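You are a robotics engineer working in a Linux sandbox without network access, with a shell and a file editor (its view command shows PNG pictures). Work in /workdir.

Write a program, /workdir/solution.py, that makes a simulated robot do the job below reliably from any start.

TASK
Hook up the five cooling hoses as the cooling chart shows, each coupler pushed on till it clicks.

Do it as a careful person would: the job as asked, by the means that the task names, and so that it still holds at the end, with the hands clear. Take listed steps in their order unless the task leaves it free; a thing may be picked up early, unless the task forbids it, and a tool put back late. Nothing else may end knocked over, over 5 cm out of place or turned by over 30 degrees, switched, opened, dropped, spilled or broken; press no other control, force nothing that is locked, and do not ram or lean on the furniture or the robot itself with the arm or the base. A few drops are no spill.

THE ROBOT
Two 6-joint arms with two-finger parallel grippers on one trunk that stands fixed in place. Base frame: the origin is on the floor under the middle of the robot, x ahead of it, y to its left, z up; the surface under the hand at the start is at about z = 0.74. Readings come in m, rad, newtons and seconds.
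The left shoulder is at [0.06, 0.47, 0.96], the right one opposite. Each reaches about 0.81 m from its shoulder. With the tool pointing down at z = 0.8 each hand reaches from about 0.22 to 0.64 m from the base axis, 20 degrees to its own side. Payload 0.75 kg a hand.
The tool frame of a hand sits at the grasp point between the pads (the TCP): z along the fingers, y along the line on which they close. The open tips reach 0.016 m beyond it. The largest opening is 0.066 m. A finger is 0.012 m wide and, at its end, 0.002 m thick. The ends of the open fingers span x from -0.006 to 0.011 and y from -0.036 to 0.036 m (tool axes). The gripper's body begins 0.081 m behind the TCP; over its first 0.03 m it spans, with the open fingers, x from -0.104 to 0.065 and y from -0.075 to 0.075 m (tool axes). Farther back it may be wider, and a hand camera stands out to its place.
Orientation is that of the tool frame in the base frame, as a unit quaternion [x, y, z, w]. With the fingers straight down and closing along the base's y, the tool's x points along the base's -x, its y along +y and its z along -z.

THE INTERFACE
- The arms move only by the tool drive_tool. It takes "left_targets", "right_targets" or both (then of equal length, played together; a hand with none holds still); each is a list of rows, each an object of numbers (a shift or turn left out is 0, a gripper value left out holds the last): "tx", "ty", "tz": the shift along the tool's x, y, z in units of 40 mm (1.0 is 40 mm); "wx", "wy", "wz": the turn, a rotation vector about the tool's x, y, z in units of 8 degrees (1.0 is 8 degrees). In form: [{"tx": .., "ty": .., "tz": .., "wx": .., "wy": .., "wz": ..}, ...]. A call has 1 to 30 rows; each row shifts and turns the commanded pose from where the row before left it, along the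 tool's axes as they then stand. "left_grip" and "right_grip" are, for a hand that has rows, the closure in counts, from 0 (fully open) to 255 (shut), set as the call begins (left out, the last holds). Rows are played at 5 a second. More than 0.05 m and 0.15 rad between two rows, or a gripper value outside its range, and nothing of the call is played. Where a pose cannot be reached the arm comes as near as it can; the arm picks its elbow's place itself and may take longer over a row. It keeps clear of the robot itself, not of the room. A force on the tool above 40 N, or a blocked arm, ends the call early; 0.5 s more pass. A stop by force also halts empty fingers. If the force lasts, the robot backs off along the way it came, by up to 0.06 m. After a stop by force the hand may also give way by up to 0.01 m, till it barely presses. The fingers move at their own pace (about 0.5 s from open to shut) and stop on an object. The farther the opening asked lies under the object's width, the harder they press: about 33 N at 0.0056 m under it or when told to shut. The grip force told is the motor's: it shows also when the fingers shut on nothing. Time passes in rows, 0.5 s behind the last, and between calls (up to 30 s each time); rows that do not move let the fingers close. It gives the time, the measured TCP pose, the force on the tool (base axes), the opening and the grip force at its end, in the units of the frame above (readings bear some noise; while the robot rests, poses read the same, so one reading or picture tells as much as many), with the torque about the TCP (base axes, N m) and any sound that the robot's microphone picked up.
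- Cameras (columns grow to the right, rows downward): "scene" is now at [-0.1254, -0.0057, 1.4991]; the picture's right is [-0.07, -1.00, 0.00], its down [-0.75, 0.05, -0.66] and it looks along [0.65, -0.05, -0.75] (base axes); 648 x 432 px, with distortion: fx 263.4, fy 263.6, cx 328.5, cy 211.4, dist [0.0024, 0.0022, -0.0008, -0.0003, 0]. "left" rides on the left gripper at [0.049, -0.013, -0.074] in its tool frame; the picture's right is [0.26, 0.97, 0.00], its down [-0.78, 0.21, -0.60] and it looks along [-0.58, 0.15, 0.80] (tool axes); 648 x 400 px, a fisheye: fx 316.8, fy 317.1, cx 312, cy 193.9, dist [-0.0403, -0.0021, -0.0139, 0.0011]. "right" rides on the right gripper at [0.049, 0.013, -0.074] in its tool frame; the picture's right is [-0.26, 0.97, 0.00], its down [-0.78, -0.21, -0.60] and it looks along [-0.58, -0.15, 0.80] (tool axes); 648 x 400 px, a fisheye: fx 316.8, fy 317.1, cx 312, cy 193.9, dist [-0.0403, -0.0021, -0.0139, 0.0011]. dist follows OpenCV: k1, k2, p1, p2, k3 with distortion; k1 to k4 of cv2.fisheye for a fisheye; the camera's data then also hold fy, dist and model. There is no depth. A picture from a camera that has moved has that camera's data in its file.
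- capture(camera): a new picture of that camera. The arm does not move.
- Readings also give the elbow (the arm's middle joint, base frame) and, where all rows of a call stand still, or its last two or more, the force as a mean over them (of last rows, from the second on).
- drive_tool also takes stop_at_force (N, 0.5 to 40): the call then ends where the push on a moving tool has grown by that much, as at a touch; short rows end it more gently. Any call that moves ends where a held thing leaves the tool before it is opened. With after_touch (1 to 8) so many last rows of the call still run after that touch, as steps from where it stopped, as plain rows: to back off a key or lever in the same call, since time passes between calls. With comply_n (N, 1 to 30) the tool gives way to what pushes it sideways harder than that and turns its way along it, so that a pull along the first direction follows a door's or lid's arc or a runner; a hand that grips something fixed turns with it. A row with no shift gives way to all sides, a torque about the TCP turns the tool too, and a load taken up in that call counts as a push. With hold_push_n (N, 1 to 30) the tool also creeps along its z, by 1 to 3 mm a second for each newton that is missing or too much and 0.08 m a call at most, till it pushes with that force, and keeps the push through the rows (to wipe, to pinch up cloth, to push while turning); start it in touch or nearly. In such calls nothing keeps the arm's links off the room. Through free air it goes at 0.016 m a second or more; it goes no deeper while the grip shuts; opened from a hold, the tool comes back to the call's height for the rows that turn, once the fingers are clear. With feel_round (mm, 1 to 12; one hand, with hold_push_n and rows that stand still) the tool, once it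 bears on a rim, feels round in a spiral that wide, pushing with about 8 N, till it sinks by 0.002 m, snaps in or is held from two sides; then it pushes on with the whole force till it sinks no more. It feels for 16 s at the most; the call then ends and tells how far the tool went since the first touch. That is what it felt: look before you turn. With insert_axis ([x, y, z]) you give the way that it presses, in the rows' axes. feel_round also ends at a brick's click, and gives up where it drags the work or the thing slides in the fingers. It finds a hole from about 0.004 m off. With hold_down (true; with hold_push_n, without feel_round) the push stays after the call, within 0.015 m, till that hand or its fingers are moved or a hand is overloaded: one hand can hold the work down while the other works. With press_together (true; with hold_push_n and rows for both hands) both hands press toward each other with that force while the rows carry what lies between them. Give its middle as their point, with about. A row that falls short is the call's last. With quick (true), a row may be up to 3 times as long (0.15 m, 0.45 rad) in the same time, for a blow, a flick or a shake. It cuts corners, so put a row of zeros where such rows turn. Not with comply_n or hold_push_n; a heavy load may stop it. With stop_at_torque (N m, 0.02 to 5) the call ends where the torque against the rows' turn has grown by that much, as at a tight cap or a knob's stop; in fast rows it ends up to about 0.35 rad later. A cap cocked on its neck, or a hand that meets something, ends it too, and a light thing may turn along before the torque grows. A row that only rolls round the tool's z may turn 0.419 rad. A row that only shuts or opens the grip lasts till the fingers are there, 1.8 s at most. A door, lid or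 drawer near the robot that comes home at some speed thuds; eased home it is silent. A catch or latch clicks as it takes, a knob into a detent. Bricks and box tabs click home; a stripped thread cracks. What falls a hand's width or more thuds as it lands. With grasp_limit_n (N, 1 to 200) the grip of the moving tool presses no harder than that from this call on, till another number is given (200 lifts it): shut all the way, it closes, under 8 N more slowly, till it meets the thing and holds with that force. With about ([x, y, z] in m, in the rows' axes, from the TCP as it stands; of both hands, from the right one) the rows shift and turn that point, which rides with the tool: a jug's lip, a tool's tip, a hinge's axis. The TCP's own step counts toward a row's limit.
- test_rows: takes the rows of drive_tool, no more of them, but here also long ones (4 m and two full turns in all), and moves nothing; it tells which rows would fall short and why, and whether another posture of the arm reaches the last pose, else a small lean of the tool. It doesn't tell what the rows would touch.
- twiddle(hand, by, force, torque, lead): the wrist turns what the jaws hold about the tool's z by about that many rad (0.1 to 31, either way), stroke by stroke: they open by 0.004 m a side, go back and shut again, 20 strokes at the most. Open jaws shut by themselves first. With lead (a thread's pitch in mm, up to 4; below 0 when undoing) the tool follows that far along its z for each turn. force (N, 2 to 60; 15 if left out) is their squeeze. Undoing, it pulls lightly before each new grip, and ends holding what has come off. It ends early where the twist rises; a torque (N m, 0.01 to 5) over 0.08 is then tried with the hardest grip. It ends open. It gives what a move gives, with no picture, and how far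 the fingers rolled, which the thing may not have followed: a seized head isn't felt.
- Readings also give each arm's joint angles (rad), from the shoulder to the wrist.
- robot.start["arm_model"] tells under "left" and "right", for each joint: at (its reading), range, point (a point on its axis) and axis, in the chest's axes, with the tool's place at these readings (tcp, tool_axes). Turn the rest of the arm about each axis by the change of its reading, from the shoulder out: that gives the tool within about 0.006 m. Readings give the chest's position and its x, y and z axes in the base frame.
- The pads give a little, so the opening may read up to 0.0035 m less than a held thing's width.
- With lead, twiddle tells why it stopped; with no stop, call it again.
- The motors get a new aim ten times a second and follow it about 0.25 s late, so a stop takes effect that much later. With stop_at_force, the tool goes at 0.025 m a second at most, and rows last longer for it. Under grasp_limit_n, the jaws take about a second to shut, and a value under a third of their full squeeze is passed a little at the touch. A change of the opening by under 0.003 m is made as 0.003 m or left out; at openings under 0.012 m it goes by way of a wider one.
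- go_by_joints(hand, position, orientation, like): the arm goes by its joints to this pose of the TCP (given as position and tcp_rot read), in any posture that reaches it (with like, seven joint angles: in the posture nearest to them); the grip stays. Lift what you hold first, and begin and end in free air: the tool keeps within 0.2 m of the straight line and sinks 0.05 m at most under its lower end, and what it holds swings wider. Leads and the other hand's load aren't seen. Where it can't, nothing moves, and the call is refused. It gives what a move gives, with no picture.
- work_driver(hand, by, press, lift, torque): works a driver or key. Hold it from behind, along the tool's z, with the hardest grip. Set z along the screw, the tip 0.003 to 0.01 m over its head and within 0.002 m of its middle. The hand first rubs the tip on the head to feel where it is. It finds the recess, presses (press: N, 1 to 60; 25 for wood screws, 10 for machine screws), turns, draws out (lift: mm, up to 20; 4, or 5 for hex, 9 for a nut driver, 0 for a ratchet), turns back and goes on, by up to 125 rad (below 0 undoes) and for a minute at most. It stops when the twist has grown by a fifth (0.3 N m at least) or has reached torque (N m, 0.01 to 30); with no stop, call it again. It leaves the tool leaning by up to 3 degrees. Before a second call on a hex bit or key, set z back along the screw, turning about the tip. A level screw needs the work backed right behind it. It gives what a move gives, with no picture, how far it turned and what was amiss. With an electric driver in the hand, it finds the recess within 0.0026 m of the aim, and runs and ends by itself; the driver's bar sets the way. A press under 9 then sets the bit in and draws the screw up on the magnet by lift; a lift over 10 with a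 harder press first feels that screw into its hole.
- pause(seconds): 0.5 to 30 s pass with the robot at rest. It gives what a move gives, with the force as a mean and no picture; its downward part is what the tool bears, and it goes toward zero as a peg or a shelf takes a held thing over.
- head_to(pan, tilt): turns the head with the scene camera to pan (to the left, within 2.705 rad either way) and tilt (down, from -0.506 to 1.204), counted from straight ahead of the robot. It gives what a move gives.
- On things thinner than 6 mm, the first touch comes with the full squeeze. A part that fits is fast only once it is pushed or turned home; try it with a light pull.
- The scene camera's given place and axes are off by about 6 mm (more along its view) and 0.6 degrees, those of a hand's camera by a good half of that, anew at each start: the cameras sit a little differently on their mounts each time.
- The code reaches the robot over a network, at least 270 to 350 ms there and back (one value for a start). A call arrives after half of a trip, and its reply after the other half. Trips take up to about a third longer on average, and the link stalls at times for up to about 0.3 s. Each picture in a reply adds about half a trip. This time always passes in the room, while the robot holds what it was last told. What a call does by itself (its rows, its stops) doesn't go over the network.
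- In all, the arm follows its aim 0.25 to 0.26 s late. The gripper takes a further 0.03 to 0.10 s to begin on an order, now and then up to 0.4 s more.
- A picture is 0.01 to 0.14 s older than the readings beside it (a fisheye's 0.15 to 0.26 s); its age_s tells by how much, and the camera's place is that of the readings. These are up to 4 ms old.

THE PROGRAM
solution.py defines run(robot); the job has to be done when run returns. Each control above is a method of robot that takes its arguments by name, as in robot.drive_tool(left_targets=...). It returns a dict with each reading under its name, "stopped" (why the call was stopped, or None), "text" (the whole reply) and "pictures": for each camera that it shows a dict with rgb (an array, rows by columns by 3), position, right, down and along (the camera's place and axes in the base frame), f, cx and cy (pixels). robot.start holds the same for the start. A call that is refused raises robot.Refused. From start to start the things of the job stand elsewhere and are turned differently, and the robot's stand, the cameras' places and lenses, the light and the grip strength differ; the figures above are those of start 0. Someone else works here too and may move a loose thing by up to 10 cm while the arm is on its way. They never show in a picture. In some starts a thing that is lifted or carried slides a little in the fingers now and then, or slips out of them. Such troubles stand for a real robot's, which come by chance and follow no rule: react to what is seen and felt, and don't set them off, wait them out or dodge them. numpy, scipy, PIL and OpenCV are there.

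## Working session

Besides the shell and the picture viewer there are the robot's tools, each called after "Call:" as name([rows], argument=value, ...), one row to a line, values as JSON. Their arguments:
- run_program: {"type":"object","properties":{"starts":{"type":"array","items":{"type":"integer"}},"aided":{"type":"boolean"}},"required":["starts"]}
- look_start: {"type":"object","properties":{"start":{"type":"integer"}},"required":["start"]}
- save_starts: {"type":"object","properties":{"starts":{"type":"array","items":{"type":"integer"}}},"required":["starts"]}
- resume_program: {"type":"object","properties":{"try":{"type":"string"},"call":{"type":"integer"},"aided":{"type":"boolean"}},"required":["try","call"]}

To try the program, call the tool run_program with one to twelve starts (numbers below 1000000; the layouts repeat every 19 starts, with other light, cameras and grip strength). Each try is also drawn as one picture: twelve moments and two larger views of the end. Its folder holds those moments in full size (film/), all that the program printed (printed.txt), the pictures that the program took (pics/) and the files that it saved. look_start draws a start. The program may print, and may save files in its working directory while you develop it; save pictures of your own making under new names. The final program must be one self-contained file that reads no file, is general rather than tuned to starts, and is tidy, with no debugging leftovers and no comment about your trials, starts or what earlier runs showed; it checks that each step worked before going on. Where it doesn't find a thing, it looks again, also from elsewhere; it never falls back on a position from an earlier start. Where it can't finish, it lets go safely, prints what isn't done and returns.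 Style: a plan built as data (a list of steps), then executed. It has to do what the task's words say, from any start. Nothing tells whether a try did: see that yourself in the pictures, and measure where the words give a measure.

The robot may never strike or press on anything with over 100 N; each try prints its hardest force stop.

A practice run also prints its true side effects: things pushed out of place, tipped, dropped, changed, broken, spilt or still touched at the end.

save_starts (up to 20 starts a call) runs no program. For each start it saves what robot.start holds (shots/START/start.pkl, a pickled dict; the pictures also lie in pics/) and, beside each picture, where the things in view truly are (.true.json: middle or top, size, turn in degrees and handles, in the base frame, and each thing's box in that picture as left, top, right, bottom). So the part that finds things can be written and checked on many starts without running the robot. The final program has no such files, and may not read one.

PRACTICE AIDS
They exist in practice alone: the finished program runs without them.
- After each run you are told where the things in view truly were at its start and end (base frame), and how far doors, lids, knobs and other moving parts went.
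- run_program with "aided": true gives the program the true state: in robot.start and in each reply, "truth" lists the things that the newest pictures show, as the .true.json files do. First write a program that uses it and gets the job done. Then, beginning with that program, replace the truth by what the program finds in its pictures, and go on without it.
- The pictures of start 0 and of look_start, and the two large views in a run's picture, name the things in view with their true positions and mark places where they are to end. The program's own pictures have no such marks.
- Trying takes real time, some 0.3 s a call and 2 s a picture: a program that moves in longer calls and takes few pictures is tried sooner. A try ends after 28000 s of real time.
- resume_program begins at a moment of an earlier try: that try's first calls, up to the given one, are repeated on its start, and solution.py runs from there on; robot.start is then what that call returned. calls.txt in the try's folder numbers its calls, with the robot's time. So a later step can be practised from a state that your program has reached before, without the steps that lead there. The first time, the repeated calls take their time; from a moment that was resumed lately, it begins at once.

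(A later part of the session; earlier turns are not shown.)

```bash
cd /workdir && cat src/e_plan.py src/f_scene.py
```

```text
# ------------------------------------------------- couplers seen from above

LYING = TABLE + 0.0095      # height of a lying coupler's axis
CELL = 0.002


@dataclass
class Coupler:
    colour: int
    place: np.ndarray
    yaw: float
    score: float = 1.0
    rise: float = 0.0
    roll: float = 0.0

    @property
    def axes(self):
        return frame(self.yaw, self.rise, self.roll)

    def point(self, along):
        return self.place + self.axes[:, 0] * along


class TableMap:
    """A view redrawn as a map of the table."""

    def __init__(self, view, low, high, level=LYING):
        self.low, self.level = np.array(low[:2], float), level
        self.grid = np.stack(np.meshgrid(np.arange(low[0], high[0], CELL), np.arange(low[1], high[1], CELL),
                                         [level], indexing="ij"), -1)[:, :, 0]
        pixels = view.camera.pixel(self.grid)
        self.clear = sample(view.clear, pixels) > 0.5
        rgb = sample(view.rgb, pixels)
        top = rgb.max(2)
        hidden = cv2.morphologyEx(np.uint8(top < 0.45), cv2.MORPH_OPEN, np.ones((17, 17)))
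        self.clear &= cv2.dilate(hidden, np.ones((3, 3))) == 0
        bare = self.clear & (top - rgb.min(2) < 0.25 * top) & (top > 0.4)
        rgb = rgb / (np.median(rgb[bare], axis=0) if bare.any() else 1)
        light = np.where(self.clear, rgb[..., 1], 1)
        ground = cv2.medianBlur(np.uint8(np.clip(light * 160, 80, 255)), 31) / 160
        r, g, b = np.moveaxis((rgb / ground[..., None]).astype(np.float32), 2, 0)
        total = r + g + b + 0.3
        dark = ramp(np.minimum(r, g), 0.85, 0.45)
        brass = ramp((np.minimum(r, g) - b) / total, 0.02, 0.15)
        blue = ramp((b - r) / total, 0.04, 0.15)
        red = ramp((r - g - 0.8 * np.maximum(g - b, 0)) / total, 0.03, 0.13)
        black = ramp(np.maximum(r, b), 0.72, 0.35) * (1 - np.maximum(brass, np.maximum(blue, red)))
        self.maps = np.stack([brass, blue * dark, red * dark, black], -1) * self.clear[..., None]

    def at(self, layer, points):
        cells = (points[..., :2] - self.low) / CELL
        return map_coordinates(layer, [cells[..., 0], cells[..., 1]], order=1, mode="nearest")

    def couplers(self, colours):
        """Couplers of these colours, as far as they are in view: brass, then a bare ferrule, then a hose."""
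        brass = self.maps[..., BRASS]
        spots = self.grid[blur(brass, 2.0) > 0.25]
        if not len(spots):
            return []
        yaws = np.radians(np.arange(-180, 180, 7.5))
        ways = np.array([frame(yaw)[:2, :2].T for yaw in yaws])

        def mean(layer, xs, ys):
            offsets = np.array(list(itertools.product(xs, ys))) / 1000 @ ways
            return self.at(layer, spots[:, None, None, :2] + offsets).mean(-1)

        body = (0.6 * mean(brass, (-7, -2, 3), (-6, 0, 6)) + 0.4 * mean(brass, (15, 19), (-5, 0, 5))
                - 0.3 * mean(brass, (-4, 6, 16), (-15, 15)) - 0.3 * mean(brass, (28,), (-5, 0, 5))
                - 0.5 * mean(brass, (-17, -21), (-2, 2)))
        scores = np.zeros((len(COLOURS) + 1,) + body.shape)
        for k in COLOURS.values():
            layer = self.maps[..., k]
            hose = np.clip(mean(layer, (-27, -32, -37, -43), (-2, 2))
                           - 0.5 * mean(layer, (-27, -35, -43), (-10, 10)), 0, 0.8)
            scores[k] = np.sqrt(np.maximum(body, 0) * (hose + 0.05)) - 0.15 * mean(layer, (-15,), (-2, 2))
        found = []
        while scores.max() > 0.33:
            _, i, j = np.unravel_index(scores.argmax(), scores.shape)
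            d = (spots - spots[i]) @ frame(yaws[j])
            same = np.flatnonzero(np.hypot(np.maximum(np.abs(d[:, 0] - 0.004) - 0.011, 0), d[:, 1]) < 0.016)
            best = [np.unravel_index(scores[k, same].argmax(), (len(same), len(yaws))) for k in colours]
            found.append([Coupler(k, spots[same[i]].copy(), yaws[j], scores[k, same[i], j])
                          for k, (i, j) in zip(colours, best)])
            scores[:, same] = 0
        gains = np.array([[max(c.score - 0.33, 0) for c in row] for row in found]).reshape(len(found), len(colours))
        return [found[i][j] for i, j in zip(*linear_sum_assignment(-gains)) if gains[i, j] > 0]

    def trace(self, colour, start, way, ends):
        """Follows a hose from start. Gives the cost and path to each (point, way) of ends, then of the best open end."""
        step, bends = 0.008, np.radians([-24, -14, -7, 0, 7, 14, 24])
        own = self.maps[..., colour]
        covered = np.maximum(cv2.dilate(np.delete(self.maps, colour, 2).max(2), np.ones((3, 3))), ~self.clear)
        price = (1 - np.maximum(blur(own, 0.8) * 1.15, 0.62 * covered).clip(0, 1)).astype(np.float32) ** 1.3
        price = cv2.copyMakeBorder(price[1:-1, 1:-1], 1, 1, 1, 1, cv2.BORDER_CONSTANT, value=0.4)
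        paths = np.array([[start[:2] + np.array([dx, dy])] for dx in (-0.003, 0, 0.003) for dy in (-0.003, 0, 0.003)])
        ways, costs = np.full(len(paths), way), np.zeros(len(paths))
        best = [(np.inf, None)] * (len(ends) + 1)
        for n in range(1, int(1.2 * HOSE_LENGTH / step)):
            parent = np.repeat(np.arange(len(paths)), len(bends))
            bend = np.tile(bends, len(paths))
            ways = ways[parent] + bend
            stride = step * np.c_[np.cos(ways), np.sin(ways)]
            tips = paths[parent, -1] + stride
            costs = costs[parent] + 0.5 * (self.at(price, tips) + self.at(price, tips - stride / 2)) + 1.2 * bend ** 2
            order = np.argsort(costs)
            cells = np.round(np.c_[tips[order] / 0.004, wrap(ways[order]) / 0.25]).astype(np.int64) @ [1 << 24, 1 << 12, 1]
            keep = order[np.sort(np.unique(cells, return_index=True)[1])[:2500]]
            paths = np.concatenate([paths[parent[keep]], tips[keep, None]], 1)
            ways, costs = ways[keep], costs[keep]
            if n * step > 0.75 * HOSE_LENGTH:
                misfit = costs + 0.5 * ((n * step - HOSE_LENGTH) / 0.02) ** 2
                totals = [misfit + np.square(paths[:, -1] - point[:2]).sum(1) / 0.008 ** 2
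                          + (wrap(ways - out - np.pi) / 0.5) ** 2 for point, out in ends] + [misfit]
                best = [min(old, (total.min(), paths[total.argmin()]), key=lambda pair: pair[0])
                        for old, total in zip(best, totals)]
        return best


# -------------------------------------------------------------- the whole scene

def find_rig(view):
    """The rig in a scene view, from its blue and its red block; None if they aren't there."""
    table = TableMap(view, (0.35, -0.6), (0.8, 0.6), TABLE + PORT_HEIGHT)
    blue, red = (cv2.blur(table.maps[..., k], (45, 25)) for k in (BLUE, RED))
    half = round(0.25 / CELL)
    blue, red = (cv2.dilate(m, np.ones((15, 1))) * 0.7 + m * 0.3 for m in (blue, red))
    both = blue[:, 2 * half:] * red[:, :-2 * half]
    if both.max() < 0.1:
        return None
    i, j = np.argwhere(both > 0.9 * both.max()).mean(0)
    place = np.r_[table.low + np.array([i, j + half]) * CELL - [0.02, 0], TABLE]
    rig, eye = Rig(place, 0.0), view.camera

    def camera_of(x):
        return Rig(place + [*x[:2], 0], x[2]).seen_by(eye.at(eye.place + Z * x[3], eye.axes))

    best = max((fit(view, camera_of, lambda e: rig.outline(e, 0.003), [d, 0, yaw, 0], np.zeros(4),
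                    known(0.03, 0.03, 0.1, 0.01), (8, 6, 4, 3, 2, 2))
                for d in (-0.015, 0, 0.015) for yaw in (-0.06, 0, 0.06)), key=Fit.share)
    return Rig(place + [*best.x[:2], 0], best.x[2]) if best.share() > 0.25 else None


def align_scene(view, rig, shift):
    """The scene camera, corrected so that it shows the rig where the hands found it; shift is a first guess."""
    eye = view.camera

    def corrected(x):
        return eye.at(eye.place + x[:3], turn(x[3:]) @ eye.axes)

    best = fit(view, lambda x: rig.seen_by(corrected(x)), lambda e: rig.outline(e, 0.003), [*shift, 0, 0, 0],
               np.zeros(6), known(0.01, 0.01, 0.01, 0.008, 0.008, 0.008), (6, 4, 3, 2, 2))
    return corrected(best.x)


def pairings(items, singles=False):
    """All ways to split items into pairs; a single is paired with None."""
    if not items:
        yield []
        return
    for other in [None] * singles + items[1:]:
        for rest in pairings([i for i in items[1:] if i != other], singles):
            yield [(items[0], other)] + rest


def read_chart(view, rig):
    """The chart's hoses as (colour, left port, right port); None if it can't be read.

    The chart leans behind the mould. It shows the ports in their true order and spacing between a blue
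    and a red box, and each hose as a U below them.
    """
    ys, zs = np.meshgrid(np.arange(0.45, -0.45, -CELL), np.arange(0.36, -0.02, -CELL))
    pixels = view.camera.pixel(rig.point(np.stack([0.25 + 0.4 * zs, ys, zs], -1)))
    rgb = sample(view.rgb, pixels)
    centres = []
    for colour in (BLUE, RED):
        ink = cv2.morphologyEx(sample(view.channels[..., colour], pixels), cv2.MORPH_CLOSE, np.ones((15, 15)))
        ink = cv2.blur(cv2.morphologyEx(ink, cv2.MORPH_OPEN, np.ones((13, 13))), (5, 5)) * (zs > 0.08)
        if ink.max() < 0.2:
            return None
        _, _, stats, middles = cv2.connectedComponentsWithStats(np.uint8(ink > 0.5 * ink.max()))
        centres.append(middles[1 + stats[1:, cv2.CC_STAT_AREA].argmax()])
    across = (centres[1] - centres[0]) / 10
    light = blur(rgb.min(2), 0.8)
    ink = 1 - light / np.maximum(cv2.morphologyEx(light, cv2.MORPH_CLOSE, np.ones((9, 9))), 0.01)
    t = np.linspace(0.1, np.pi - 0.1, 40)
    u, v = np.sign(np.cos(t)) * np.abs(np.cos(t)) ** 0.85, np.sin(t) ** 0.85
    readings = []
    for shear, grow in itertools.product((-0.1, -0.05, 0, 0.05, 0.1), (-0.015, 0, 0.015)):
        down, arcs = np.array([shear, 1]) * np.linalg.norm(across), {}
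        for a, b in itertools.combinations(PORTS, 2):
            depth = 1.3 + np.arange(0.6, 4.2, 0.06)[:, None] * v
            side = -10 * (PORTS[a] + PORTS[b] + (PORTS[a] - PORTS[b]) * u) * (1 + grow * depth)
            curves = np.mean(centres, 0) + side[..., None] * across + depth[..., None] * down
            inked = np.sort(sample(ink, curves), axis=1)[:, :20].mean(1)
            arcs[a, b] = inked.max(), curves[inked.argmax()]
        readings += [([arcs[pair] for pair in pairs], pairs) for pairs in pairings(list(PORTS))]
    arcs, pairs = max(readings, key=lambda reading: sum(inked for inked, _ in reading[0]))
    if min(inked for inked, _ in arcs) < 0.1:
        return None
    paper = np.percentile(sample(rgb, arcs[0][1][None] + 0.4 * down)[0], 80, axis=0)
    hoses = []
    for (_, curve), (a, b) in zip(arcs, pairs):
        r, g, bl = np.median(1 - sample(rgb, curve[None])[0] / paper, axis=0)
        hoses.append((BLUE if bl < 0.77 * r else RED if r < 0.65 * bl else BLACK, a, b))
    return hoses


@dataclass(eq=False)
class Hose:
    colour: int
    ends: list          # each a loose Coupler, the name of the port that it is on, or None if it isn't seen
    path: np.ndarray    # from the first end to the second
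    doubt: float = 0.0  # near 0 if no other way of pairing the ends comes into question

    @property
    def ports(self):
        return [end for end in self.ends if isinstance(end, str)]

    @property
    def loose(self):
        return [end for end in self.ends if isinstance(end, Coupler)]

    def path_from(self, end):
        return self.path if end is self.ends[0] else self.path[::-1]

    def opens(self, end):
        """1 if the hose's bend lies to the left of this end as it points ahead, else -1."""
        return -1 if wrap(np.diff(heading(np.diff(self.path_from(end), axis=0)))).sum() > 0 else 1

    def points(self):
        """Points that cover the hose and its loose couplers."""
        return np.vstack([self.path] + [c.place + box([-0.014, -0.004, 0.006, 0.016], [-0.005, 0.005], [0])
                                        @ frame(c.yaw).T for c in self.loose])


def in_space(path, camera, plugged):
    """A path on the map as points in space. A hose droops from each end that is plugged in."""
    run = np.linspace(0, HOSE_LENGTH, len(path))
    from_port = np.minimum(run if plugged[0] else np.inf, run[::-1] if plugged[1] else np.full(len(run), np.inf))
    heights = 0.005 + (PORT_HEIGHT - 0.005) * np.cos(np.pi / 2 * np.minimum(from_port / 0.22, 1)) ** 2
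    return camera.on_level(camera.pixel(np.c_[path, np.full(len(path), LYING)]), TABLE + heights[:, None])


def find_hoses(table, camera, rig, chart):
    """The chart's hoses on a map, each with its ends."""
    def tail(end):
        if isinstance(end, Coupler):
            return end.point(TAIL), end.yaw + np.pi
        a, b = camera.on_level(camera.pixel([rig.port(end, SEATED + TAIL - d) for d in (0, 0.01)]), LYING)
        return a, heading(b - a)

    def hose(colour, ends, path, doubt):
        return Hose(colour, ends, in_space(path, camera, [isinstance(end, str) for end in ends]), doubt)

    hoses, halves = [], []
    for colour, a, b in chart:
        if a in rig.taken and b in rig.taken:
            path = table.trace(colour, *tail(a), [tail(b)])[0][1]
            hoses.append(hose(colour, [a, b], path, 0.0))
        else:
            halves += [port for port in (a, b) if port in rig.taken]
    loose = table.couplers([colour for colour, *ports in chart for port in ports if port not in rig.taken])
    for colour in COLOURS.values():
        ends = [port for port in halves if rig.taken[port] == colour] + [c for c in loose if c.colour == colour]
        tails = [tail(end) for end in ends]
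        traces = [table.trace(colour, *start, tails) for start in tails]

        def link(i, j):
            if j is None:
                return traces[i][-1][0] + 6, traces[i][-1][1]
            there, back = traces[i][j], traces[j][i]
            return there if there[0] <= back[0] else (back[0], back[1][::-1])

        options = sorted((sum(link(*pair)[0] for pair in pairs), n, pairs)
                         for n, pairs in enumerate(pairings(list(range(len(ends))), True)))
        least, _, pairs = options[0]
        for i, j in pairs:
            rivals = [cost for cost, _, other in options
                      if any(b is not None and (a, b) != (i, j) and {a, b} & {i, j} for a, b in other)]
            doubt = np.exp((least - min(rivals, default=np.inf)) / 2)
            hoses.append(hose(colour, [ends[i], None if j is None else ends[j]], link(i, j)[1], doubt))
    return hoses


def lies_under(table, hose, other):
    """How surely, from 0 to 1, a hose lies under another one."""
    apart = np.linalg.norm(hose.path[:, None, :2] - other.points()[:, :2], axis=-1).min(1)
    if apart.min() > 0.008:
        return 0.0
    if hose.colour == other.colour:
        return 0.3

    def hidden(a, b):
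        points = np.linspace(a.path[:-1], a.path[1:], 4, endpoint=False).reshape(-1, 3)
        near = np.linalg.norm(points[:, None, :2] - b.points()[:, :2], axis=-1).min(1) < 0.007
        own, theirs = (table.at(table.maps[..., h.colour], points[near]) for h in (a, b))
        return np.maximum(theirs - own, 0).sum() + 0.2

    under, over = hidden(hose, other), hidden(other, hose)
    return under / (under + over)
```

```bash
cd /workdir && cat src/g_hand.py
```

```text
# --------------------------------------------------------------------- hands

WIDE, AJAR, NARROW, SLIT, SHUT = 60, 120, 148, 170, 255     # openings of about 50, 35, 28, 22 and 0 mm
PADS = np.array([0.0045, 0, 0.011])     # where the pads take hold, in the tool frame
GRIP_AT = -0.0195                       # on the ferrule, so that the fingers can push on the hexagon's back
WAIST_TORQUE = 8.8                      # N m; the arm counts as blocked a little over this


class Trouble(Exception):
    """A step did not work."""


class Grasp:
    """A coupler in the fingers. Its pose is given in the tool's frame with the tool's pitch taken out."""

    def __init__(self, coupler, pitch):
        self.pitch = pitch
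        place = leaning(pitch) @ PADS - frame(0, coupler.rise)[:, 0] * GRIP_AT
        self.coupler = Coupler(coupler.colour, place, 0.0, rise=coupler.rise)

    def tool(self, place, axes):
        """The tool pose that gives the coupler this place and these axes."""
        level = axes @ frame(self.coupler.yaw, self.coupler.rise).T
        return place - level @ self.coupler.place, level @ leaning(self.pitch)

    def load(self, place, axes):
        """The coupler's place and axes at a tool pose."""
        level = axes @ leaning(self.pitch).T
        return place + level @ self.coupler.place, level @ self.coupler.axes


class Hand:
    """An arm with its gripper and camera.

    Poses are (place, axes) as the tool truly stands among the things; shift and twist lead from the
    readings to these. The soft joints are commanded past their goals by their sag and friction.
    """

    def __init__(self, robot, side):
        self.robot, self.side, self.arm = robot, side, Arm(robot.start, side)
        self.shift, self.twist = np.zeros(3), np.eye(3)
        self.way = np.zeros(6)          # the way that each joint went last
        self.trim = np.zeros(3)         # added to goals, against what the model of the joints leaves out
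        self.closure, self.sounds, self.parked, self.grasp = 0, "", False, None
        self.read(robot.start)
        self.aim, self.goal = self.reading, self.q
        place, axes = self.reading
        camera = Camera(robot.start["pictures"][side])
        self.mount = camera.at(axes.T @ (camera.place - place), axes.T @ camera.axes)

    def read(self, reply):
        self.q = np.array(reply[self.side + "_joint angles"])[JOINTS] * self.arm.mirror
        self.reading, self.gap = self.arm.pose(self.q), reply[self.side + "_finger_gap"]
        self.sounds += str(reply.get("heard") or "")

    @property
    def pose(self):
        return self.reading[0] + self.shift, self.twist @ self.reading[1]

    @property
    def load(self):
        return self.grasp.load(*self.pose)

    def as_read(self, pose):
        return pose[0] - self.shift, self.twist.T @ pose[1]

    def angles(self, pose):
        return self.arm.angles(*self.as_read((pose[0] + self.trim, pose[1])))

    def strain(self, poses):
        return self.arm.strain([self.as_read(pose) for pose in poses])

    def drive(self, commands):
        """Plays commanded joint angles as rows. Tells whether they ran to their end."""
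        poses = [self.aim]
        for q in commands:
            poses += between(poses[-1], self.arm.pose(q), 0.045, 0.14)
        rows = [dict(zip(("tx", "ty", "tz", "wx", "wy", "wz"),
                         map(float, [*a[1].T @ (b[0] - a[0]) / 0.04, *turn_of(a[1].T @ b[1]) / np.radians(8)])))
                for a, b in zip(poses, poses[1:])]
        self.aim, self.parked = poses[-1], False
        for first in range(0, len(rows), 30):
            reply = self.robot.drive_tool(**{f"{self.side}_targets": rows[first:first + 30],
                                             f"{self.side}_grip": self.closure})
            self.read(reply)
            if reply["stopped"]:
                self.aim, self.goal = self.arm.pose(self.q - self.arm.play(self.q)[0]), self.q
                return False
        return True

    def command(self, q):
        """The command that takes the joints on to these angles."""
        moved = np.abs(q - self.goal) > 0.001
        self.way, self.goal = np.where(moved, np.sign(q - self.goal), self.way), np.where(moved, q, self.goal)
        sag, friction = self.arm.play(q)
        return q - sag + self.way * friction

    def route(self, poses, step):
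        """Joint angles that lead through the poses: the tool goes straight while its joints turn evenly."""
        goals, here, q = [], self.arm.pose(self.goal)[0], self.goal
        for pose in poses:
            there, goal = pose[0] + self.trim - self.shift, self.angles(pose)
            count = int(max(np.linalg.norm(there - here) / step, np.abs(goal - q).max() / (5 * step))) + 1
            goals += [self.arm.angles(here + (there - here) * t, self.arm.pose(q + (goal - q) * t)[1])
                      for t in np.arange(1, count + 1) / count]
            here, q = there, goal
        return goals

    def move(self, *poses, step=0.025, learn=0.0):
        """Goes through the poses; the trim takes up the share learn of the miss at the last one."""
        ran = self.drive([self.command(q) for q in self.route(poses, step)])
        miss = poses[-1][0] - self.pose[0]
        if self.grasp and not (ran and self.holds()):
            raise Trouble("the coupler slipped or caught on something")
        if not ran or np.linalg.norm(miss) > 0.035:
            raise Trouble(f"the {self.side} hand was held up")
        self.trim = np.clip(self.trim + learn * miss, -0.015, 0.015)

    def press(self, pose, force):
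        """Holds the tool at a pose and bears on the held coupler with a force.

        What the waist can't give of it comes from a push along the arm, whose side part the nipple takes.
        """
        q, (place, _) = self.angles(pose), self.load
        jacobian = self.arm.jacobian(q)
        lever = self.twist.T @ (place + 0.015 * self.load[1][:, 0] - self.pose[0])

        def torques(f):
            return jacobian.T @ np.r_[self.twist.T @ f, np.cross(lever, self.twist.T @ f)]

        waist = torques(force)[0]
        beyond = waist - np.clip(waist, -WAIST_TORQUE, WAIST_TORQUE)
        sag, friction = self.arm.play(q)
        self.way, self.goal = np.sign(np.linalg.solve(jacobian, np.r_[force, 0, 0, 0])), q
        command = q - sag + self.way * friction + torques(force - Y * beyond / torques(Y)[0]) / STIFFNESS
        return self.drive(np.linspace(self.arm.angles(*self.aim), command, 4)[1:])

    def grip(self, closure):
        self.closure = closure
        self.drive([self.arm.angles(*self.aim)] * 2)

    def holds(self):
        """Whether the shut fingers stand on a ferrule."""
        return 0.0095 < self.gap < 0.0145

    def jump(self, place, axes):
        """Goes through free air to a pose as read."""
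        q = self.arm.angles(place, axes)
        self.read(self.robot.go_by_joints(hand=self.side, position=place.tolist(),
                                          orientation=Rotation.from_matrix(axes).as_quat().tolist(),
                                          like=np.insert(q * self.arm.mirror, 2, 0.0).tolist()))
        self.aim, self.goal, self.trim, self.parked = (place, axes), self.q, np.zeros(3), False

    def park(self):
        """Rises and goes where it is out of the way of the other hand and of the scene camera."""
        if self.parked:
            return
        home = np.array([0.3, 0.5 * SIDES[self.side], TABLE + 0.31]), leaning(0)
        place, axes = self.reading
        if place[2] < TABLE + 0.14:
            raised = self.arm.angles(np.r_[place[:2], TABLE + 0.18], axes)
            self.drive(np.linspace(self.q, np.r_[raised[:3], self.q[3:]], 6)[1:])
        try:
            self.jump(*home)
        except self.robot.Refused:
            self.drive(np.linspace(self.q, self.arm.angles(*home), 15)[1:])
        self.parked = True

    def look(self):
        view = View(self.robot.capture(camera=self.side)["pictures"][self.side])
        view.hide(self.mount, finger_parts(self.gap) + palm_parts(self.gap))
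        place, axes = self.pose
        view.camera = view.camera.at(place + axes @ self.mount.place, axes @ self.mount.axes)
        return view

    def find_mount(self):
        """Finds where the camera truly sits, looking at the fingers against the table."""
        for side, height in ((0.42, 0.16), (0.47, 0.12), (0.3, 0.2)):
            self.jump(np.array([0.45, side * SIDES[self.side], TABLE + height]), leaning(0.17))
            self.grip(AJAR)
            view = View(self.robot.capture(camera=self.side)["pictures"][self.side])
            mount, share = mount_of(view, self.mount, self.gap)
            if share > 0.6:
                self.mount = mount
                return
        raise Trouble(f"the {self.side} camera doesn't show its fingers")

    def sight(self, view, rig, spread=0.005, swing=0.025):
        """Corrects the pose by a view of the rig. Tells whether the rig was recognised."""
        found = fit_hand(view, rig, self.pose[0], spread, swing)
        if found.share() > 0.5:
            self.shift, self.twist = self.shift + found.x[:3], turn(found.x[3:]) @ self.twist
        return found.share() > 0.5

    def see_held(self, view):
        """Finds how the coupler sits in the fingers and hides it in the view. Tells whether it was found."""
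        eye, tool, held = view.camera, leaning(self.grasp.pitch), self.grasp.coupler
        view.camera = eye.at(tool @ self.mount.place, tool @ self.mount.axes)
        found = fit_coupler(view, held, (0.003, 0.0006, 0.003, 0.02, 0.12), starts=((0, 0), (0, -0.15), (0, 0.15)))
        if found.score > 0.45:
            self.grasp.coupler = found
        if hose_colour(view, self.grasp.coupler) != held.colour:
            raise Trouble("the hose in the hand has another colour")
        view.camera = eye
        place, axes = self.load
        view.hide(eye, [(place + corners @ axes.T, None) for corners, _ in coupler_parts(None)])
        return found.score > 0.45
```

```bash
cd /workdir && cat src/h_moves.py
```

```text
# ------------------------------------------------------------- choosing moves

PITCHES = np.radians([30, 20, 40, 10, 0])
ROLLS = np.radians([0, 10, 20, 30])
TOUCH = NIPPLE_TIP - MOUTH      # where a coupler's middle is when its mouth reaches the nipple
CARRY = TABLE + 0.08            # a coupler at this height passes over those that are plugged in
DETOUR = 4.0                    # the cost of taking hold once more
TABLE_SIDE, STAND_FRONT, STAND_TOP = 0.64, 0.18, 0.84
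GRIPPER = np.vstack([box([0, 0.01], [-0.015, 0, 0.015], [0.016]), box([-0.014, 0.016], [-0.028, 0, 0.028], [-0.02]),
                     box([-0.028, 0.029], [-0.04, 0, 0.04], [-0.05]), box([0.03, 0.072], [-0.04, 0.04], [-0.09, -0.056]),
                     box([-0.104, -0.02, 0.065], [-0.075, 0, 0.075], [-0.081])])


def grasp_poses(coupler, pitch):
    """The tool poses for a far look, a near look and the grasp."""
    level = frame(coupler.yaw)
    axes = level @ leaning(pitch)
    place = coupler.point(GRIP_AT) - axes @ PADS
    return [(place + level @ offset, axes) for offset in ([-0.03, 0, 0.06], [-0.01, 0, 0.028], [0, 0, 0])]


def port_places(rig, port):
    """A coupler's places for a far look, for a near look and on the nipple."""
    far = np.r_[rig.port(port, TOUCH - 0.045)[:2], CARRY]
    return far, rig.port(port, TOUCH - 0.02) - 0.007 * Z, rig.port(port, SEATED)


def port_roll(hand, grasp, rig, port):
    """The least strain of plugging in at a port, and the roll about the nipple that gives it."""
    return min((hand.strain([grasp.tool(place, rig.axes @ frame(0, 0, roll)) for place in port_places(rig, port)])
                + 3 * roll ** 2, roll) for roll in -SIDES[hand.side] * ROLLS)


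def hanging(hand, grasp, spot):
    """The least strain, and the held coupler's place and axes, to hang the hose's other end just over a spot."""
    yaw, options = 0.8 * heading(spot - hand.arm.shoulder), []
    for rise in np.radians([55, 68, 40]) - grasp.pitch:
        place = np.r_[spot[:2], TABLE + 0.39 + 0.052 * rise] + frame(yaw)[:, 0] * (0.078 - 0.045 * rise)
        strain = hand.strain([grasp.tool(place + up * Z, frame(yaw, rise)) for up in (0.07, -0.05)])
        options.append((strain + 0.1 * len(options), place, frame(yaw, rise)))
    return min(options, key=lambda option: option[0])


def laid_hose(held, side, width):
    """How a hose comes to lie when it is let down with its hanging end so far to one side of the held one."""
    free = Coupler(held.colour, held.place + frame(held.yaw) @ [-0.02, side * width, 0], held.yaw + side * 3.8 * width)
    t = np.linspace(0, 1, 50)[:, None]
    path = ((1 - t) ** 3 * held.point(TAIL) + 3 * t * (1 - t) ** 2 * held.point(-0.25)
            + 3 * t * t * (1 - t) * free.point(-0.25) + t ** 3 * free.point(TAIL))
    return Hose(held.colour, [held, free], path)


@dataclass
class Move:
    """What one hand does with one coupler, as a list of (step, arguments)."""
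    cost: float = np.inf
    hand: Hand = None
    steps: tuple = ()


def cheapest(moves):
    return min(moves, key=lambda move: move.cost, default=Move())


class Planner:
    """Chooses the next move for the hoses as they lie.

    A hose is lifted by one end till it hangs free, and let down in front of its ports with that end going
    onto the first one; then its other end is plugged in. Loose hoses that it would cover are first laid aside.
    """

    def __init__(self, rig, hands, table, hoses, todo, failures):
        self.rig, self.hands, self.hoses, self.todo, self.failures = rig, hands, hoses, todo, failures
        self.loose = [hose for hose in hoses if not hose.ports]
        self.under = {hose: {other: lies_under(table, hose, other) for other in self.loose if other is not hose}
                      for hose in self.loose}
        self.known = {}

    def remember(self, function, *key):
        if (function, key) not in self.known:
            self.known[function, key] = function(*key)
        return self.known[function, key]

    def obstacles(self, but):
        seated = [self.rig.port(port, along) for port in self.rig.taken for along in (-0.05, -0.04, -0.03, -0.02)]
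        return np.vstack([hose.points() for hose in self.hoses if hose is not but] + seated + [np.zeros(3)])

    def crowding(self, coupler, hose, slack=None):
        """How much other hoses are in the fingers' way at a coupler; with slack, at one that is yet to be laid."""
        points = self.remember(self.obstacles, hose)
        if slack is None:
            points = np.vstack([points, hose.path_from(coupler)[10:]] + [c.place for c in hose.loose if c is not coupler])
        x, y, _ = ((points - coupler.point(GRIP_AT)) @ frame(coupler.yaw)).T
        height, front = points[:, 2] - TABLE, 0.014 if slack is None else 0.045
        room = np.max([np.abs(y) - 0.016 - 0.35 * height, x - front, -x - 0.014 - 0.8 * height], axis=0).min() - 0.0045
        return 6 * ramp(room, 0.008 + (slack or 0), -0.008) ** 2

    def reach(self, hand, coupler, pitch):
        """The cost of having the fingers at a lying coupler; infinite if the gripper would meet the rig or the stand."""
        poses = grasp_poses(coupler, pitch)
        points = np.vstack([place + GRIPPER @ axes.T for place, axes in poses])
        x, y, z = self.rig.local(points).T
        on_rig = (np.abs(y) < 0.315) & (((x > -0.026) & (z > 0.03) & (z < 0.06)) | ((x > -0.006) & (z < 0.1)))
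        on_stand = (points[:, 0] < STAND_FRONT + 0.015) & (points[:, 2] < STAND_TOP + 0.015)
        return np.inf if (on_rig | on_stand).any() else hand.strain(poses) + (pitch - PITCHES[0]) ** 2

    def picks(self, hose, coupler):
        """The ways to take a coupler, as (cost, hand, pitch)."""
        cost = self.crowding(coupler, hose) + 5 * sum(self.under.get(hose, {}).values())
        failed = [(hand, pitch) for hand, place, pitch in self.failures
                  if not isinstance(place, str) and np.linalg.norm(place[:2] - coupler.place[:2]) < 0.015]
        ways = [(cost + len(failed) + 2 * failed.count((hand, pitch)) + self.reach(hand, coupler, pitch), hand, pitch)
                for hand in self.hands for pitch in PITCHES]
        return [way for way in ways if way[0] < np.inf]

    def plugging(self, hand, pitch, port):
        lever = abs(self.rig.port(port)[1] - hand.arm.shoulder[1])
        if lever > 0.53:
            return np.inf
        failed = sum(who is hand and isinstance(what, str) and what == port for who, what, _ in self.failures)
        strain = port_roll(hand, Grasp(Coupler(BRASS, np.zeros(3), 0.0), pitch), self.rig, port)[0]
        return strain + 6 * ramp(lever, 0.44, 0.52) ** 2 + 1.5 * failed

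    def onward(self, spot, port):
        """The cost of taking a coupler from a spot where it is yet to be laid to a port."""
        return min(self.remember(self.plugging, hand, pitch, port) + self.reach(hand, spot, pitch)
                   for hand in self.hands for pitch in PITCHES[:3])

    def finish(self, hose, port):
        """Takes the free end of a hose that is plugged in to its port, or to where another grasp can."""
        coupler, root = hose.loose[0], self.rig.port(hose.ports[0], SEATED)
        picks = self.picks(hose, coupler)
        direct = cheapest(Move(cost + self.remember(self.plugging, hand, pitch, port), hand,
                               (("pick", coupler, pitch), ("plug", port))) for cost, hand, pitch in picks)
        if hose.doubt < 0.2 and direct.cost < min((cost for cost, _, _ in picks), default=0) + DETOUR:
            return direct
        moves = [direct] * (hose.doubt < 0.2)
        for back, aside, yaw in itertools.product((0.1, 0.14, 0.18), np.arange(-0.1, 0.11, 0.025), (-0.4, 0, 0.4)):
            spot = Coupler(hose.colour, self.rig.point([-back, PORTS[port] + aside, LYING - TABLE]), yaw)
            if 0.07 < np.linalg.norm(spot.place - root) < 0.3 and np.linalg.norm(spot.place - coupler.place) > 0.02:
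                then = DETOUR + self.crowding(spot, hose, 0.008) + self.onward(spot, port) + abs(aside)
                moves += [Move(cost + then + self.reach(hand, spot, pitch), hand, (("pick", coupler, pitch), ("put_down", spot)))
                          for cost, hand, pitch in picks if then < np.inf]
        return cheapest(moves)

    def landing(self, hose, hand, pitch, first, second):
        """The cost of plugging one end in at the first port, and the spot to let the other end down on."""
        cost, span = self.remember(self.plugging, hand, pitch, first), PORTS[second] - PORTS[first]
        options = [(np.inf, None)]
        for back, width in itertools.product((0.09, 0.115), np.arange(0.08, min(abs(span) + 0.035, 0.21), 0.02)):
            if cost < np.inf:
                held = Coupler(hose.colour, self.rig.point([0.02 - back, PORTS[first], LYING - TABLE]), self.rig.yaw)
                spot = laid_hose(held, np.sign(span), width).ends[1]
                options.append((cost + hanging(hand, Grasp(held, pitch), spot.place)[0] + self.crowding(spot, hose, 0.025)
                                + min(self.onward(spot, second), DETOUR) + 2 * abs(width - 0.12), spot))
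        return min(options, key=lambda option: option[0])

    def start(self, hose, entry, like=None):
        """Lifts a loose hose, lets it down in front of its ports and plugs the held end in."""
        moves = []
        for coupler in hose.loose:
            picks = self.picks(hose, coupler) if like is None else [
                (self.reach(hand, coupler, pitch), hand, pitch) for hand in self.hands for pitch in PITCHES[:3]]
            for (cost, hand, pitch), (first, second) in itertools.product(picks, (entry[1:], entry[:0:-1])):
                if cost < np.inf:
                    then, spot = self.remember(self.landing, like or hose, hand, pitch, first, second)
                    twisted = hose.opens(coupler) != np.sign(PORTS[second] - PORTS[first])
                    moves.append(Move(cost + then + 2 * DETOUR * twisted, hand, (
                        ("pick", coupler, pitch), ("lift", hose),
                        ("let_down", spot, port_places(self.rig, first)[0]), ("plug", first))))
        return cheapest(moves)

    def shift(self, hose, judge):
        """Lifts a loose hose and lays it where judge, which prices a hose as it would lie, likes it best."""
        best, others = Move(), [other.points()[:, :2] for other in self.loose if other is not hose]
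        for coupler in hose.loose:
            picks, places = sorted(self.picks(hose, coupler), key=lambda way: way[0]), []
            for x, y in itertools.product((0.03, -0.07, -0.1), np.arange(-0.58, 0.59, 0.029)):
                held = Coupler(hose.colour, self.rig.point([x, y, LYING - TABLE]), self.rig.yaw)
                new = laid_hose(held, hose.opens(coupler), 0.11)
                across = np.abs(self.rig.local(new.points())[:, 1])
                if across.max() < TABLE_SIDE - 0.06 and (x < 0 or across.min() > 0.345):
                    apart = [np.linalg.norm(new.path[:, None, :2] - other, axis=-1).min() for other in others]
                    places.append((sum(1.5 * ramp(d, 0.03, 0.01) for d in apart) + 2 * ramp(across.max(), 0.48, 0.58)
                                   + self.crowding(held, hose, 0.008) + self.crowding(new.ends[1], hose, 0.025), new))
            for clutter, new in sorted(places, key=lambda place: place[0]):
                held, free = new.ends
                ways = [(cost + clutter + self.reach(hand, held, pitch), hand, pitch)
                        for cost, hand, pitch in picks if cost + clutter < best.cost]
                cost, hand, pitch = min(ways, key=lambda way: way[0], default=(np.inf, None, None))
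                if cost < best.cost:
                    cost += hanging(hand, Grasp(held, pitch), free.place)[0]
                if cost < best.cost:
                    best = cheapest([best, Move(cost + judge(new), hand, (
                        ("pick", coupler, pitch), ("lift", hose),
                        ("let_down", free, np.r_[held.place[:2], CARRY]), ("put_down", held)))])
        return best

    def intrusion(self, hose, entry):
        """How far a hose reaches into the strip of table that a chart entry needs; below 0 if it stays out."""
        across = self.rig.local(hose.points())[:, 1]
        return min(across.max() - PORTS[entry[2]], PORTS[entry[1]] - across.min()) + 0.03

    def aside(self, hose, entry):
        """Lays a hose out of the way, on the side of its own ports if it can."""
        home = sum(PORTS[a] + PORTS[b] for colour, a, b in self.todo if colour == hose.colour)

        def judge(new):
            if self.intrusion(new, entry) > -0.025:
                return np.inf
            return (2 * any(self.intrusion(new, other) > -0.025 for other in self.todo)
                    + 2 * (home * self.rig.local(new.path)[:, 1].mean() < -1e-3))

        return self.shift(hose, judge)

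    def next_move(self, entry):
        colour, a, b = entry
        for hose in self.hoses:
            if hose.ports in ([a], [b]):
                if not hose.loose:
                    raise Trouble(f"the free end of the hose on port {hose.ports[0]} isn't in sight")
                return self.finish(hose, b if hose.ports == [a] else a)
        mine = [hose for hose in self.loose if hose.colour == colour]
        if not mine:
            raise Trouble(f"no hose for {a}-{b} is in sight")
        hose = min(mine, key=lambda h: (PORTS[a] + PORTS[b]) * self.rig.local(h.path)[:, 1].mean())
        blocking = [other for other in self.loose if other is not hose and self.intrusion(other, entry) > 0]
        above = [other for other in self.loose if other not in blocking
                 and any(self.under[h].get(other, 0) > 0.65 for h in blocking or [hose])]
        moves = [self.aside(other, entry) for other in blocking + above]
        if not blocking:
            moves.append(self.start(hose, entry))
            if moves[-1].cost > DETOUR:
                moves.append(self.shift(hose, lambda new: DETOUR + self.start(new, entry, hose).cost))
        return cheapest(moves)
```

```bash
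cd /workdir && cat src/i_job.py src/z_debug.py
```

```text
# ----------------------------------------------------------------------- job

HEAD_POSES = ((0, 0.9), (0.2, 0.8), (-0.2, 0.8), (0, 1.05))
MOVES_PER_HOSE = 22


class Job:
    def __init__(self, robot):
        self.robot = robot
        self.hands = [Hand(robot, side) for side in SIDES]
        self.rig = self.chart = self.eye = self.planner = None
        self.failures = []      # (hand, the port or the coupler's place, pitch)

    # -------------------------------------------------------------- looking

    def scene(self):
        for hand in self.hands:
            hand.park()
        return View(self.robot.capture(camera="scene")["pictures"]["scene"])

    def read_chart(self):
        for pan, tilt in HEAD_POSES:
            self.robot.head_to(pan=pan, tilt=tilt)
            view = self.scene()
            self.rig = find_rig(view)
            self.chart = self.rig and read_chart(view, self.rig)
            if self.chart:
                self.eye = align_scene(view, self.rig, np.zeros(3))
                return
        raise Trouble("the mould and its chart weren't found")

    def calibrate(self, hand):
        """Finds how far the hand truly is from where it is read."""
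        hand.find_mount()
        hand.grip(WIDE)
        for across, back, up in ((0.14, 0.09, 0.05), (0.18, 0.12, 0.07), (0.1, 0.1, 0.04)):
            pose = self.rig.point([-back, across * SIDES[hand.side], PORT_HEIGHT + up]), self.rig.axes @ leaning(0.5)
            hand.move((pose[0] + 0.04 * Z, pose[1]), pose)
            if hand.sight(hand.look(), self.rig, 0.013, 0.05):
                return hand.park()
        raise Trouble(f"the {hand.side} camera doesn't show the mould")

    def todo(self):
        return [entry for entry in self.chart if not all(port in self.rig.taken for port in entry[1:])]

    def survey(self):
        view = self.scene()
        view.camera = view.camera.at(self.eye.place, self.eye.axes)
        self.rig.hide_in(view)
        table = TableMap(view, (0.14, self.rig.place[1] - TABLE_SIDE), self.rig.place[:2] + [0.1, TABLE_SIDE])
        hoses = find_hoses(table, view.camera, self.rig, self.chart)
        self.planner = Planner(self.rig, self.hands, table, hoses, self.todo(), self.failures)

    # ------------------------------------------------------------- handling

    def pick(self, hand, coupler, pitch):
        """Homes in on a lying coupler with two looks, takes it by its ferrule and raises it."""
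        self.failures.append((hand, coupler.place, pitch))
        far = grasp_poses(coupler, pitch)[0]
        hand.closure = AJAR
        hand.move((far[0] + 0.07 * Z, far[1]), far, step=0.035)
        view = hand.look()
        self.rig.hide_in(view)
        seen = TableMap(view, coupler.place - 0.08, coupler.place + 0.08).couplers([coupler.colour] * 3)
        fits = [fit_coupler(view, c, (0.01, 0.006, 0.006, 0.15, 0.1), (16, 12, 8, 5, 3, 3), ((0, 0), (-0.007, 0)))
                for c in seen + [coupler] if np.linalg.norm(c.place - coupler.place) < 0.03]
        fits = [c for c in fits if c.score > 0.5 and np.linalg.norm(c.place - coupler.place) < 0.03]
        if not fits:
            raise Trouble("the coupler isn't where it lay")
        coupler = max(fits, key=lambda c: c.score - 10 * np.linalg.norm(c.place - coupler.place))
        hand.closure = NARROW
        hand.move(grasp_poses(coupler, pitch)[1], step=0.015, learn=0.5)
        coupler = fit_coupler(hand.look(), coupler, (0.003, 0.003, 0.003, 0.05, 0.08), (16, 12, 8, 5, 3, 3))
        if coupler.score < 0.45:
            raise Trouble("the coupler has moved")
        _, near, (place, axes) = grasp_poses(coupler, pitch)
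        back = -frame(coupler.yaw)[:, 0]
        hand.closure = SLIT
        hand.move((place + 0.3 * (near[0] - place), axes), step=0.01, learn=0.7)
        for behind in (0, 0.003):
            hand.move((place + behind * back, axes), step=0.005)
            hand.grip(SHUT)
            if hand.gap < 0.016 or behind:
                break
            hand.grip(NARROW)
        if not hand.holds():
            raise Trouble("the fingers didn't close on the ferrule")
        hand.grasp = Grasp(coupler, pitch)
        out = place + back * (0.006 + 0.025 * ramp(self.rig.local(coupler.point(MOUTH))[0], -0.045, -0.02))
        hand.move((out + 0.006 * Z, axes), (np.r_[out[:2], CARRY + 0.015], axes), step=0.012)
        self.failures.pop()

    def lift(self, hand, hose):
        """Raises the held end till the hose hangs clear of the others."""
        middle = np.mean([c.place for c in hose.loose] + [hose.path.mean(0)], axis=0)
        inward = unit((hand.arm.shoulder - middle) * [1, 1, 0])
        options = [hanging(hand, hand.grasp, middle + inward * d) for d in np.arange(0, 0.2, 0.025)]
        _, place, axes = min(enumerate(options), key=lambda option: option[1][0] + 0.3 * option[0])[1]
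        hand.move(hand.grasp.tool(place + 0.07 * Z, axes), step=0.018)

    def let_down(self, hand, landing, end):
        """Sets the hanging end down on its spot and lays the hose out till the held end is at end."""
        _, place, axes = hanging(hand, hand.grasp, landing.place)
        hand.move(hand.grasp.tool(place + 0.07 * Z, axes), step=0.014)
        self.robot.pause(seconds=1)
        turning = turn_of(self.rig.axes @ axes.T)
        hand.move(*[hand.grasp.tool(place + (end - place) * [t, t ** 1.5, t] - X * 0.12 * t * (1 - t), turn(turning * t) @ axes)
                    for t in np.linspace(0, 1, 5)], step=0.015)

    def put_down(self, hand, spot):
        hand.move(hand.grasp.tool(np.r_[spot.place[:2], CARRY], spot.axes), step=0.015, learn=0.7)
        hand.move(hand.grasp.tool(spot.place + 0.006 * Z, spot.axes), step=0.012)
        self.let_go(hand)

    def let_go(self, hand):
        hand.grasp = None
        hand.grip(NARROW)
        place, axes = hand.pose
        away = place + 0.02 * Z - 0.015 * axes[:, 2]
        hand.move((away, axes), (away + 0.04 * Z - 0.02 * axes[:, 2], axes), step=0.015)

    def plug(self, hand, port):
        """Lines the held coupler up with a nipple by sight and pushes it on; a miss is tried again a little aside."""
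        rig, grasp = self.rig, hand.grasp
        far, near, _ = port_places(rig, port)
        self.failures.append((hand, port, grasp.pitch))

        def axes():
            strain, roll = port_roll(hand, grasp, rig, port)
            if strain == np.inf:
                raise Trouble("the coupler sits too askew in the fingers")
            return rig.axes @ frame(0, 0, roll)

        hand.move(grasp.tool(far, axes()), step=0.015, learn=0.5)
        view = hand.look()
        hand.see_held(view)
        hand.sight(view, rig)
        for aside, up in ((0, 0), (0, 0), (0, 2), (0, -2), (2, 0), (-2, 0)):
            hand.move(grasp.tool(near, axes()), step=0.012, learn=0.5)
            view = hand.look()
            if hand.see_held(view) and hand.sight(view, rig, 0.003, 0.015):
                if self.push_on(hand, rig.port(port) + rig.axes @ [0, aside, up] / 1000, axes()):
                    rig.taken[port] = grasp.coupler.colour
                    self.failures.pop()
                    return self.let_go(hand)
        raise Trouble(f"the coupler doesn't go onto port {port}")

    def push_on(self, hand, root, axes):
        """Pushes the held coupler along a nipple till it clicks and tries it with a light pull. Tells if it holds."""
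        way = axes[:, 0]

        def at(along):
            return hand.grasp.tool(root + way * along, axes)

        def depth():
            return (hand.load[0] - root) @ way

        for before in (0.015, 0.011, 0.007, 0.003):
            hand.move(at(TOUCH - before), step=0.004, learn=0.6)
        hand.move(at(TOUCH + 0.001), step=0.003)
        hand.sounds = ""
        for force in (0.1, 2, 4, 6, 9, 12, 15, 18, 20, 22, 24, 26):
            free = hand.press(at(min(depth() + 0.002, SEATED + 0.012)), force * way)
            if "snap" in hand.sounds or not free or (force >= 9 and depth() < TOUCH + 0.005):
                break
        hand.press(at(depth()), 0.4 * force * way * free)
        clicked = "snap" in hand.sounds
        for pull in (2, 5) if clicked else (2, 5, 8, 12):
            hand.press(at(depth() - 0.001), -pull * way)
            if depth() < TOUCH + 0.001:
                hand.move(at(TOUCH - 0.015), step=0.005)
                return False
        hand.press(at(depth()), 0 * way)
        return True

    def rescue(self, hand):
        """After trouble: lays down what the hand still holds, and takes the hand away."""
        try:
            if hand.grasp:
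                hand.grip(SHUT)
                if hand.gap > 0.004:
                    place, axes = hand.load
                    place[0] = min(place[0], self.rig.place[0] - 0.09)
                    poses = [hand.grasp.tool(np.r_[place[:2], z], frame(heading(axes[:, 0])))
                             for z in (min(place[2], CARRY + 0.1), LYING + 0.012)]
                    hand.grasp = None
                    hand.move(*poses, step=0.012)
        except Trouble as trouble:
            print(trouble)
        try:
            self.let_go(hand)
        except Trouble as trouble:
            print(trouble)

    def hook_up(self, entry):
        """Looks and moves, over and over, till both ends of a chart entry are on their ports."""
        for _ in range(MOVES_PER_HOSE):
            if entry not in self.todo():
                return
            self.survey()
            move = self.planner.next_move(entry)
            if move.hand is None:
                raise Trouble("no way was found to go on")
            try:
                for step, *arguments in move.steps:
                    getattr(self, step)(move.hand, *arguments)
            except Trouble as trouble:
                print(f"{entry[1]}-{entry[2]}: {trouble}")
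                self.rescue(move.hand)
        raise Trouble("too many moves went wrong")


def run(robot):
    job = Job(robot)
    job.read_chart()
    for hand in job.hands:
        job.calibrate(hand)
    try:
        for entry in sorted(job.chart, key=lambda entry: round(PORTS[entry[2]] - PORTS[entry[1]], 3)):
            job.hook_up(entry)
    except Trouble as trouble:
        print("gave up:", trouble)
    job.scene()
    print("taken", "".join(sorted(job.rig.taken)))


# ---- development only
import pickle, os, traceback, time
np.set_printoptions(suppress=True, linewidth=200, precision=4)
_D = dict(n=0, t=0.0, log=[], pics=0, truth=None, calls=0)
def _say(*a):
    with open("dbg.txt", "a") as f: print(f"[{_D['calls']} {_D['t']:.0f}s p{_D['pics']}]", *a, file=f)
def _mm(v): return (np.asarray(v) * 1000).round(1).tolist()
def _dg(v): return np.degrees(v).round(1).tolist()
def _c(c): return c if not isinstance(c, Coupler) else f"{'?brk'[c.colour]}{_mm(c.place)} yaw{_dg(c.yaw)} rise{_dg(c.rise)} roll{_dg(c.roll)} s{c.score:.2f}"
class _Robot:
    def __init__(s, r): s.r = r; s.start = r.start; s.Refused = r.Refused
    def __getattr__(s, name):
        def call(**kw):
            r = getattr(s.r, name)(**kw); _D["calls"] += 1
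            _D["t"] = r.get("time_s", _D["t"]); _D["last"] = r
            if name == "capture": _D["pics"] += 1
            if r.get("truth"): _D["truth"] = r["truth"]
            if r.get("stopped"): _say("STOPPED", r["stopped"])
            if r.get("heard"): _say("HEARD", r["heard"])
            return r
        return call
def _wrap(owner, name, after=None, before=None):
    f = owner[name] if isinstance(owner, dict) else getattr(owner, name)
    def g(*a, **k):
        if before: before(*a, **k)
        try: r = f(*a, **k)
        except Trouble as e:
            _say("TROUBLE in", name, e); raise
        if after: after(r, *a, **k)
        return r
    owner.__setitem__(name, g) if isinstance(owner, dict) else setattr(owner, name, g)
def _overlay(view, camera, ol, name):
    im = cv2.resize(np.asarray(view.camera.picture["rgb"])[..., ::-1].copy(), None, fx=2, fy=2, interpolation=cv2.INTER_CUBIC)
    px, n = normals(camera, ol[0], ol[1]); off, st, cl = view.edges(px, n, ol[2], 2.5)
    for p, o, s, c in zip(px, off, st, cl):
        if np.abs(p).max() < 2000: cv2.circle(im, tuple(np.round(((p + .5) * 2 - .5) * 8).astype(int).tolist()), 10, (255, 255, 0) if not c else (0, 255, 0) if s > .5 and abs(o) < 1.2 else (255, 0, 255), -1, cv2.LINE_AA, 3)
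    cv2.imwrite(f"d{_D['pics']:03d}_{name}.jpg", im)
def _keep(name, view, **k):
    pic = dict(view.camera.picture); pic["rgb"] = cv2.imencode(".png", np.asarray(pic["rgb"]))[1]
    with open("keep.pkl", "ab") as f: pickle.dump(dict(name=name, n=_D["pics"], pic=pic, eye=(view.camera.place, view.camera.axes), clear=np.packbits(view.clear > 0), truth=_D["last"].get("truth"), **k), f)
def _fc(r, view, guess, *a, **k):
    eye = view.camera; cam = eye.at(r.axes.T @ (eye.place - r.place), r.axes.T @ eye.axes)
    _overlay(view, cam, outline(sorted(coupler_parts(r.colour), key=lambda p: abs(p[0][:, 0].mean() - cam.place[0])), cam.place, -cam.place, .012), "c")
    _keep("coupler", view, guess=vars(guess), found=vars(r)); _say("  fit", _c(r))
def _fh(r, view, rig, place, *a):
    eye = view.camera; T = turn(r.x[3:]); cam = rig.seen_by(eye.at(place + r.x[:3] + T @ (eye.place - place), T @ eye.axes))
    _overlay(view, cam, rig.outline(cam.place), "r"); _keep("rig", view, rig=(rig.place, rig.yaw, dict(rig.taken)), place=place, x=r.x)
    _say("  rig", _mm(r.x[:3]), _dg(r.x[3:]), round(r.share(), 2))
def _drawplan(P, hoses, sc=1.2):
    m = np.clip(P.maps[..., [1, 0, 2]] + P.maps[..., [0]] * [0, 0, 1] + P.maps[..., [3]] * .6 + ~P.clear[..., None] * .15, 0, 1)
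    im = cv2.resize((m[::-1, ::-1] * 255).astype(np.uint8), None, fx=sc, fy=sc); H, W = P.clear.shape
    f = lambda p: np.round((np.array([W, H]) - .5 - ((np.asarray(p)[..., :2] - P.low) / CELL)[..., ::-1]) * sc - .5).astype(np.int32)
    for h in hoses:
        if h.path is not None: cv2.polylines(im, [f(h.path)], False, (0, 255, 0), 1)
        for e in h.ends:
            if isinstance(e, Coupler): cv2.arrowedLine(im, tuple(f(e.point(TAIL)).tolist()), tuple(f(e.point(.03)).tolist()), (255, 0, 255), 1)
    return im
def _e(e): return e if not isinstance(e, Coupler) else (*(e.place[:2] * 1000).round().astype(int).tolist(), int(np.degrees(e.yaw)))
def _hs(hoses): return " ".join(f"{'?brk'[h.colour]}{[_e(e) for e in h.ends]}{'' if h.doubt < .01 else round(float(h.doubt), 2)}".replace(" ", "") for h in hoses)
def _planner(r, p, rig, hands, table, hoses, *a):
    cv2.imwrite(f"d{_D['pics']:03d}_plan.jpg", _drawplan(table, hoses))
    _say("survey", _hs(hoses))
def _ms(m): return f"{m.cost:.1f} {m.hand and m.hand.side} " + " ".join(f"{s[0]}:{','.join(str(round(np.degrees(a)) if isinstance(a, float) else _e(a)) for a in s[1:] if isinstance(a, (Coupler, str, float)))}".replace(" ", "") for s in m.steps)
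def _hide(rig, view):
    if not view.camera.fisheye: _keep("scene", view, rig=(rig.place, rig.yaw, dict(rig.taken)), hands=[(h.shift, h.twist) for h in _D["job"].hands])
def _miss(h, pose): return _mm(h.pose[0] - pose[0]), _dg(turn_of(h.pose[1] @ pose[1].T))
_G = globals()
_wrap(_G, "fit_coupler", _fc); _wrap(_G, "fit_hand", _fh)
_wrap(_G, "mount_of", lambda r, v, n, g: _say("mount", _mm(r[0].place - n.place), round(r[1], 2)))
_wrap(Rig, "hide_in", before=_hide)
_wrap(Planner, "__init__", _planner)
_wrap(Planner, "next_move", lambda r, p, e: _say("MOVE", e[1] + e[2], _ms(r)))
_wrap(Job, "read_chart", lambda r, j: (_D.update(job=j), _say("rig", j.rig.place, _dg(j.rig.yaw), j.chart)))
_wrap(Job, "pick", lambda r, j, h, *a: _say("picked gap", h.gap))
for _n in ("lift", "let_down", "put_down", "rescue"): _wrap(Job, _n, before=lambda *a, _n=_n: _say("  " + _n))
_wrap(Job, "plug", before=lambda j, h, p: _say("PLUG", p, h.side, np.round(port_roll(h, h.grasp, j.rig, p), 2), "lever", round(abs(j.rig.port(p)[1] - h.arm.shoulder[1]), 3)))
_wrap(Job, "push_on", lambda r, *a: _say("pushed", r), lambda j, h, root, *a: _D.update(root=root, rig=j.rig))
_wrap(Hand, "move", lambda r, h, *p, **k: _say("    move", *_miss(h, p[-1]), h.gap, _mm(h.trim)))
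_wrap(Hand, "grip", lambda r, h, c: _say("    grip", c, h.gap))
_wrap(Hand, "press", lambda r, h, p, f: _say("    press", round(f[0]), _mm((h.load[0] - _D["root"]) @ _D["rig"].axes), _miss(h, p)[1], _D["last"][h.side + "_wrist_force"], h.gap))
_run = run
def run(robot):
    t = time.process_time()
    try: _run(_Robot(robot))
    except Exception:
        _say(traceback.format_exc()); print(traceback.format_exc()[-600:])
    _say("end, cpu", round(time.process_time() - t))
```

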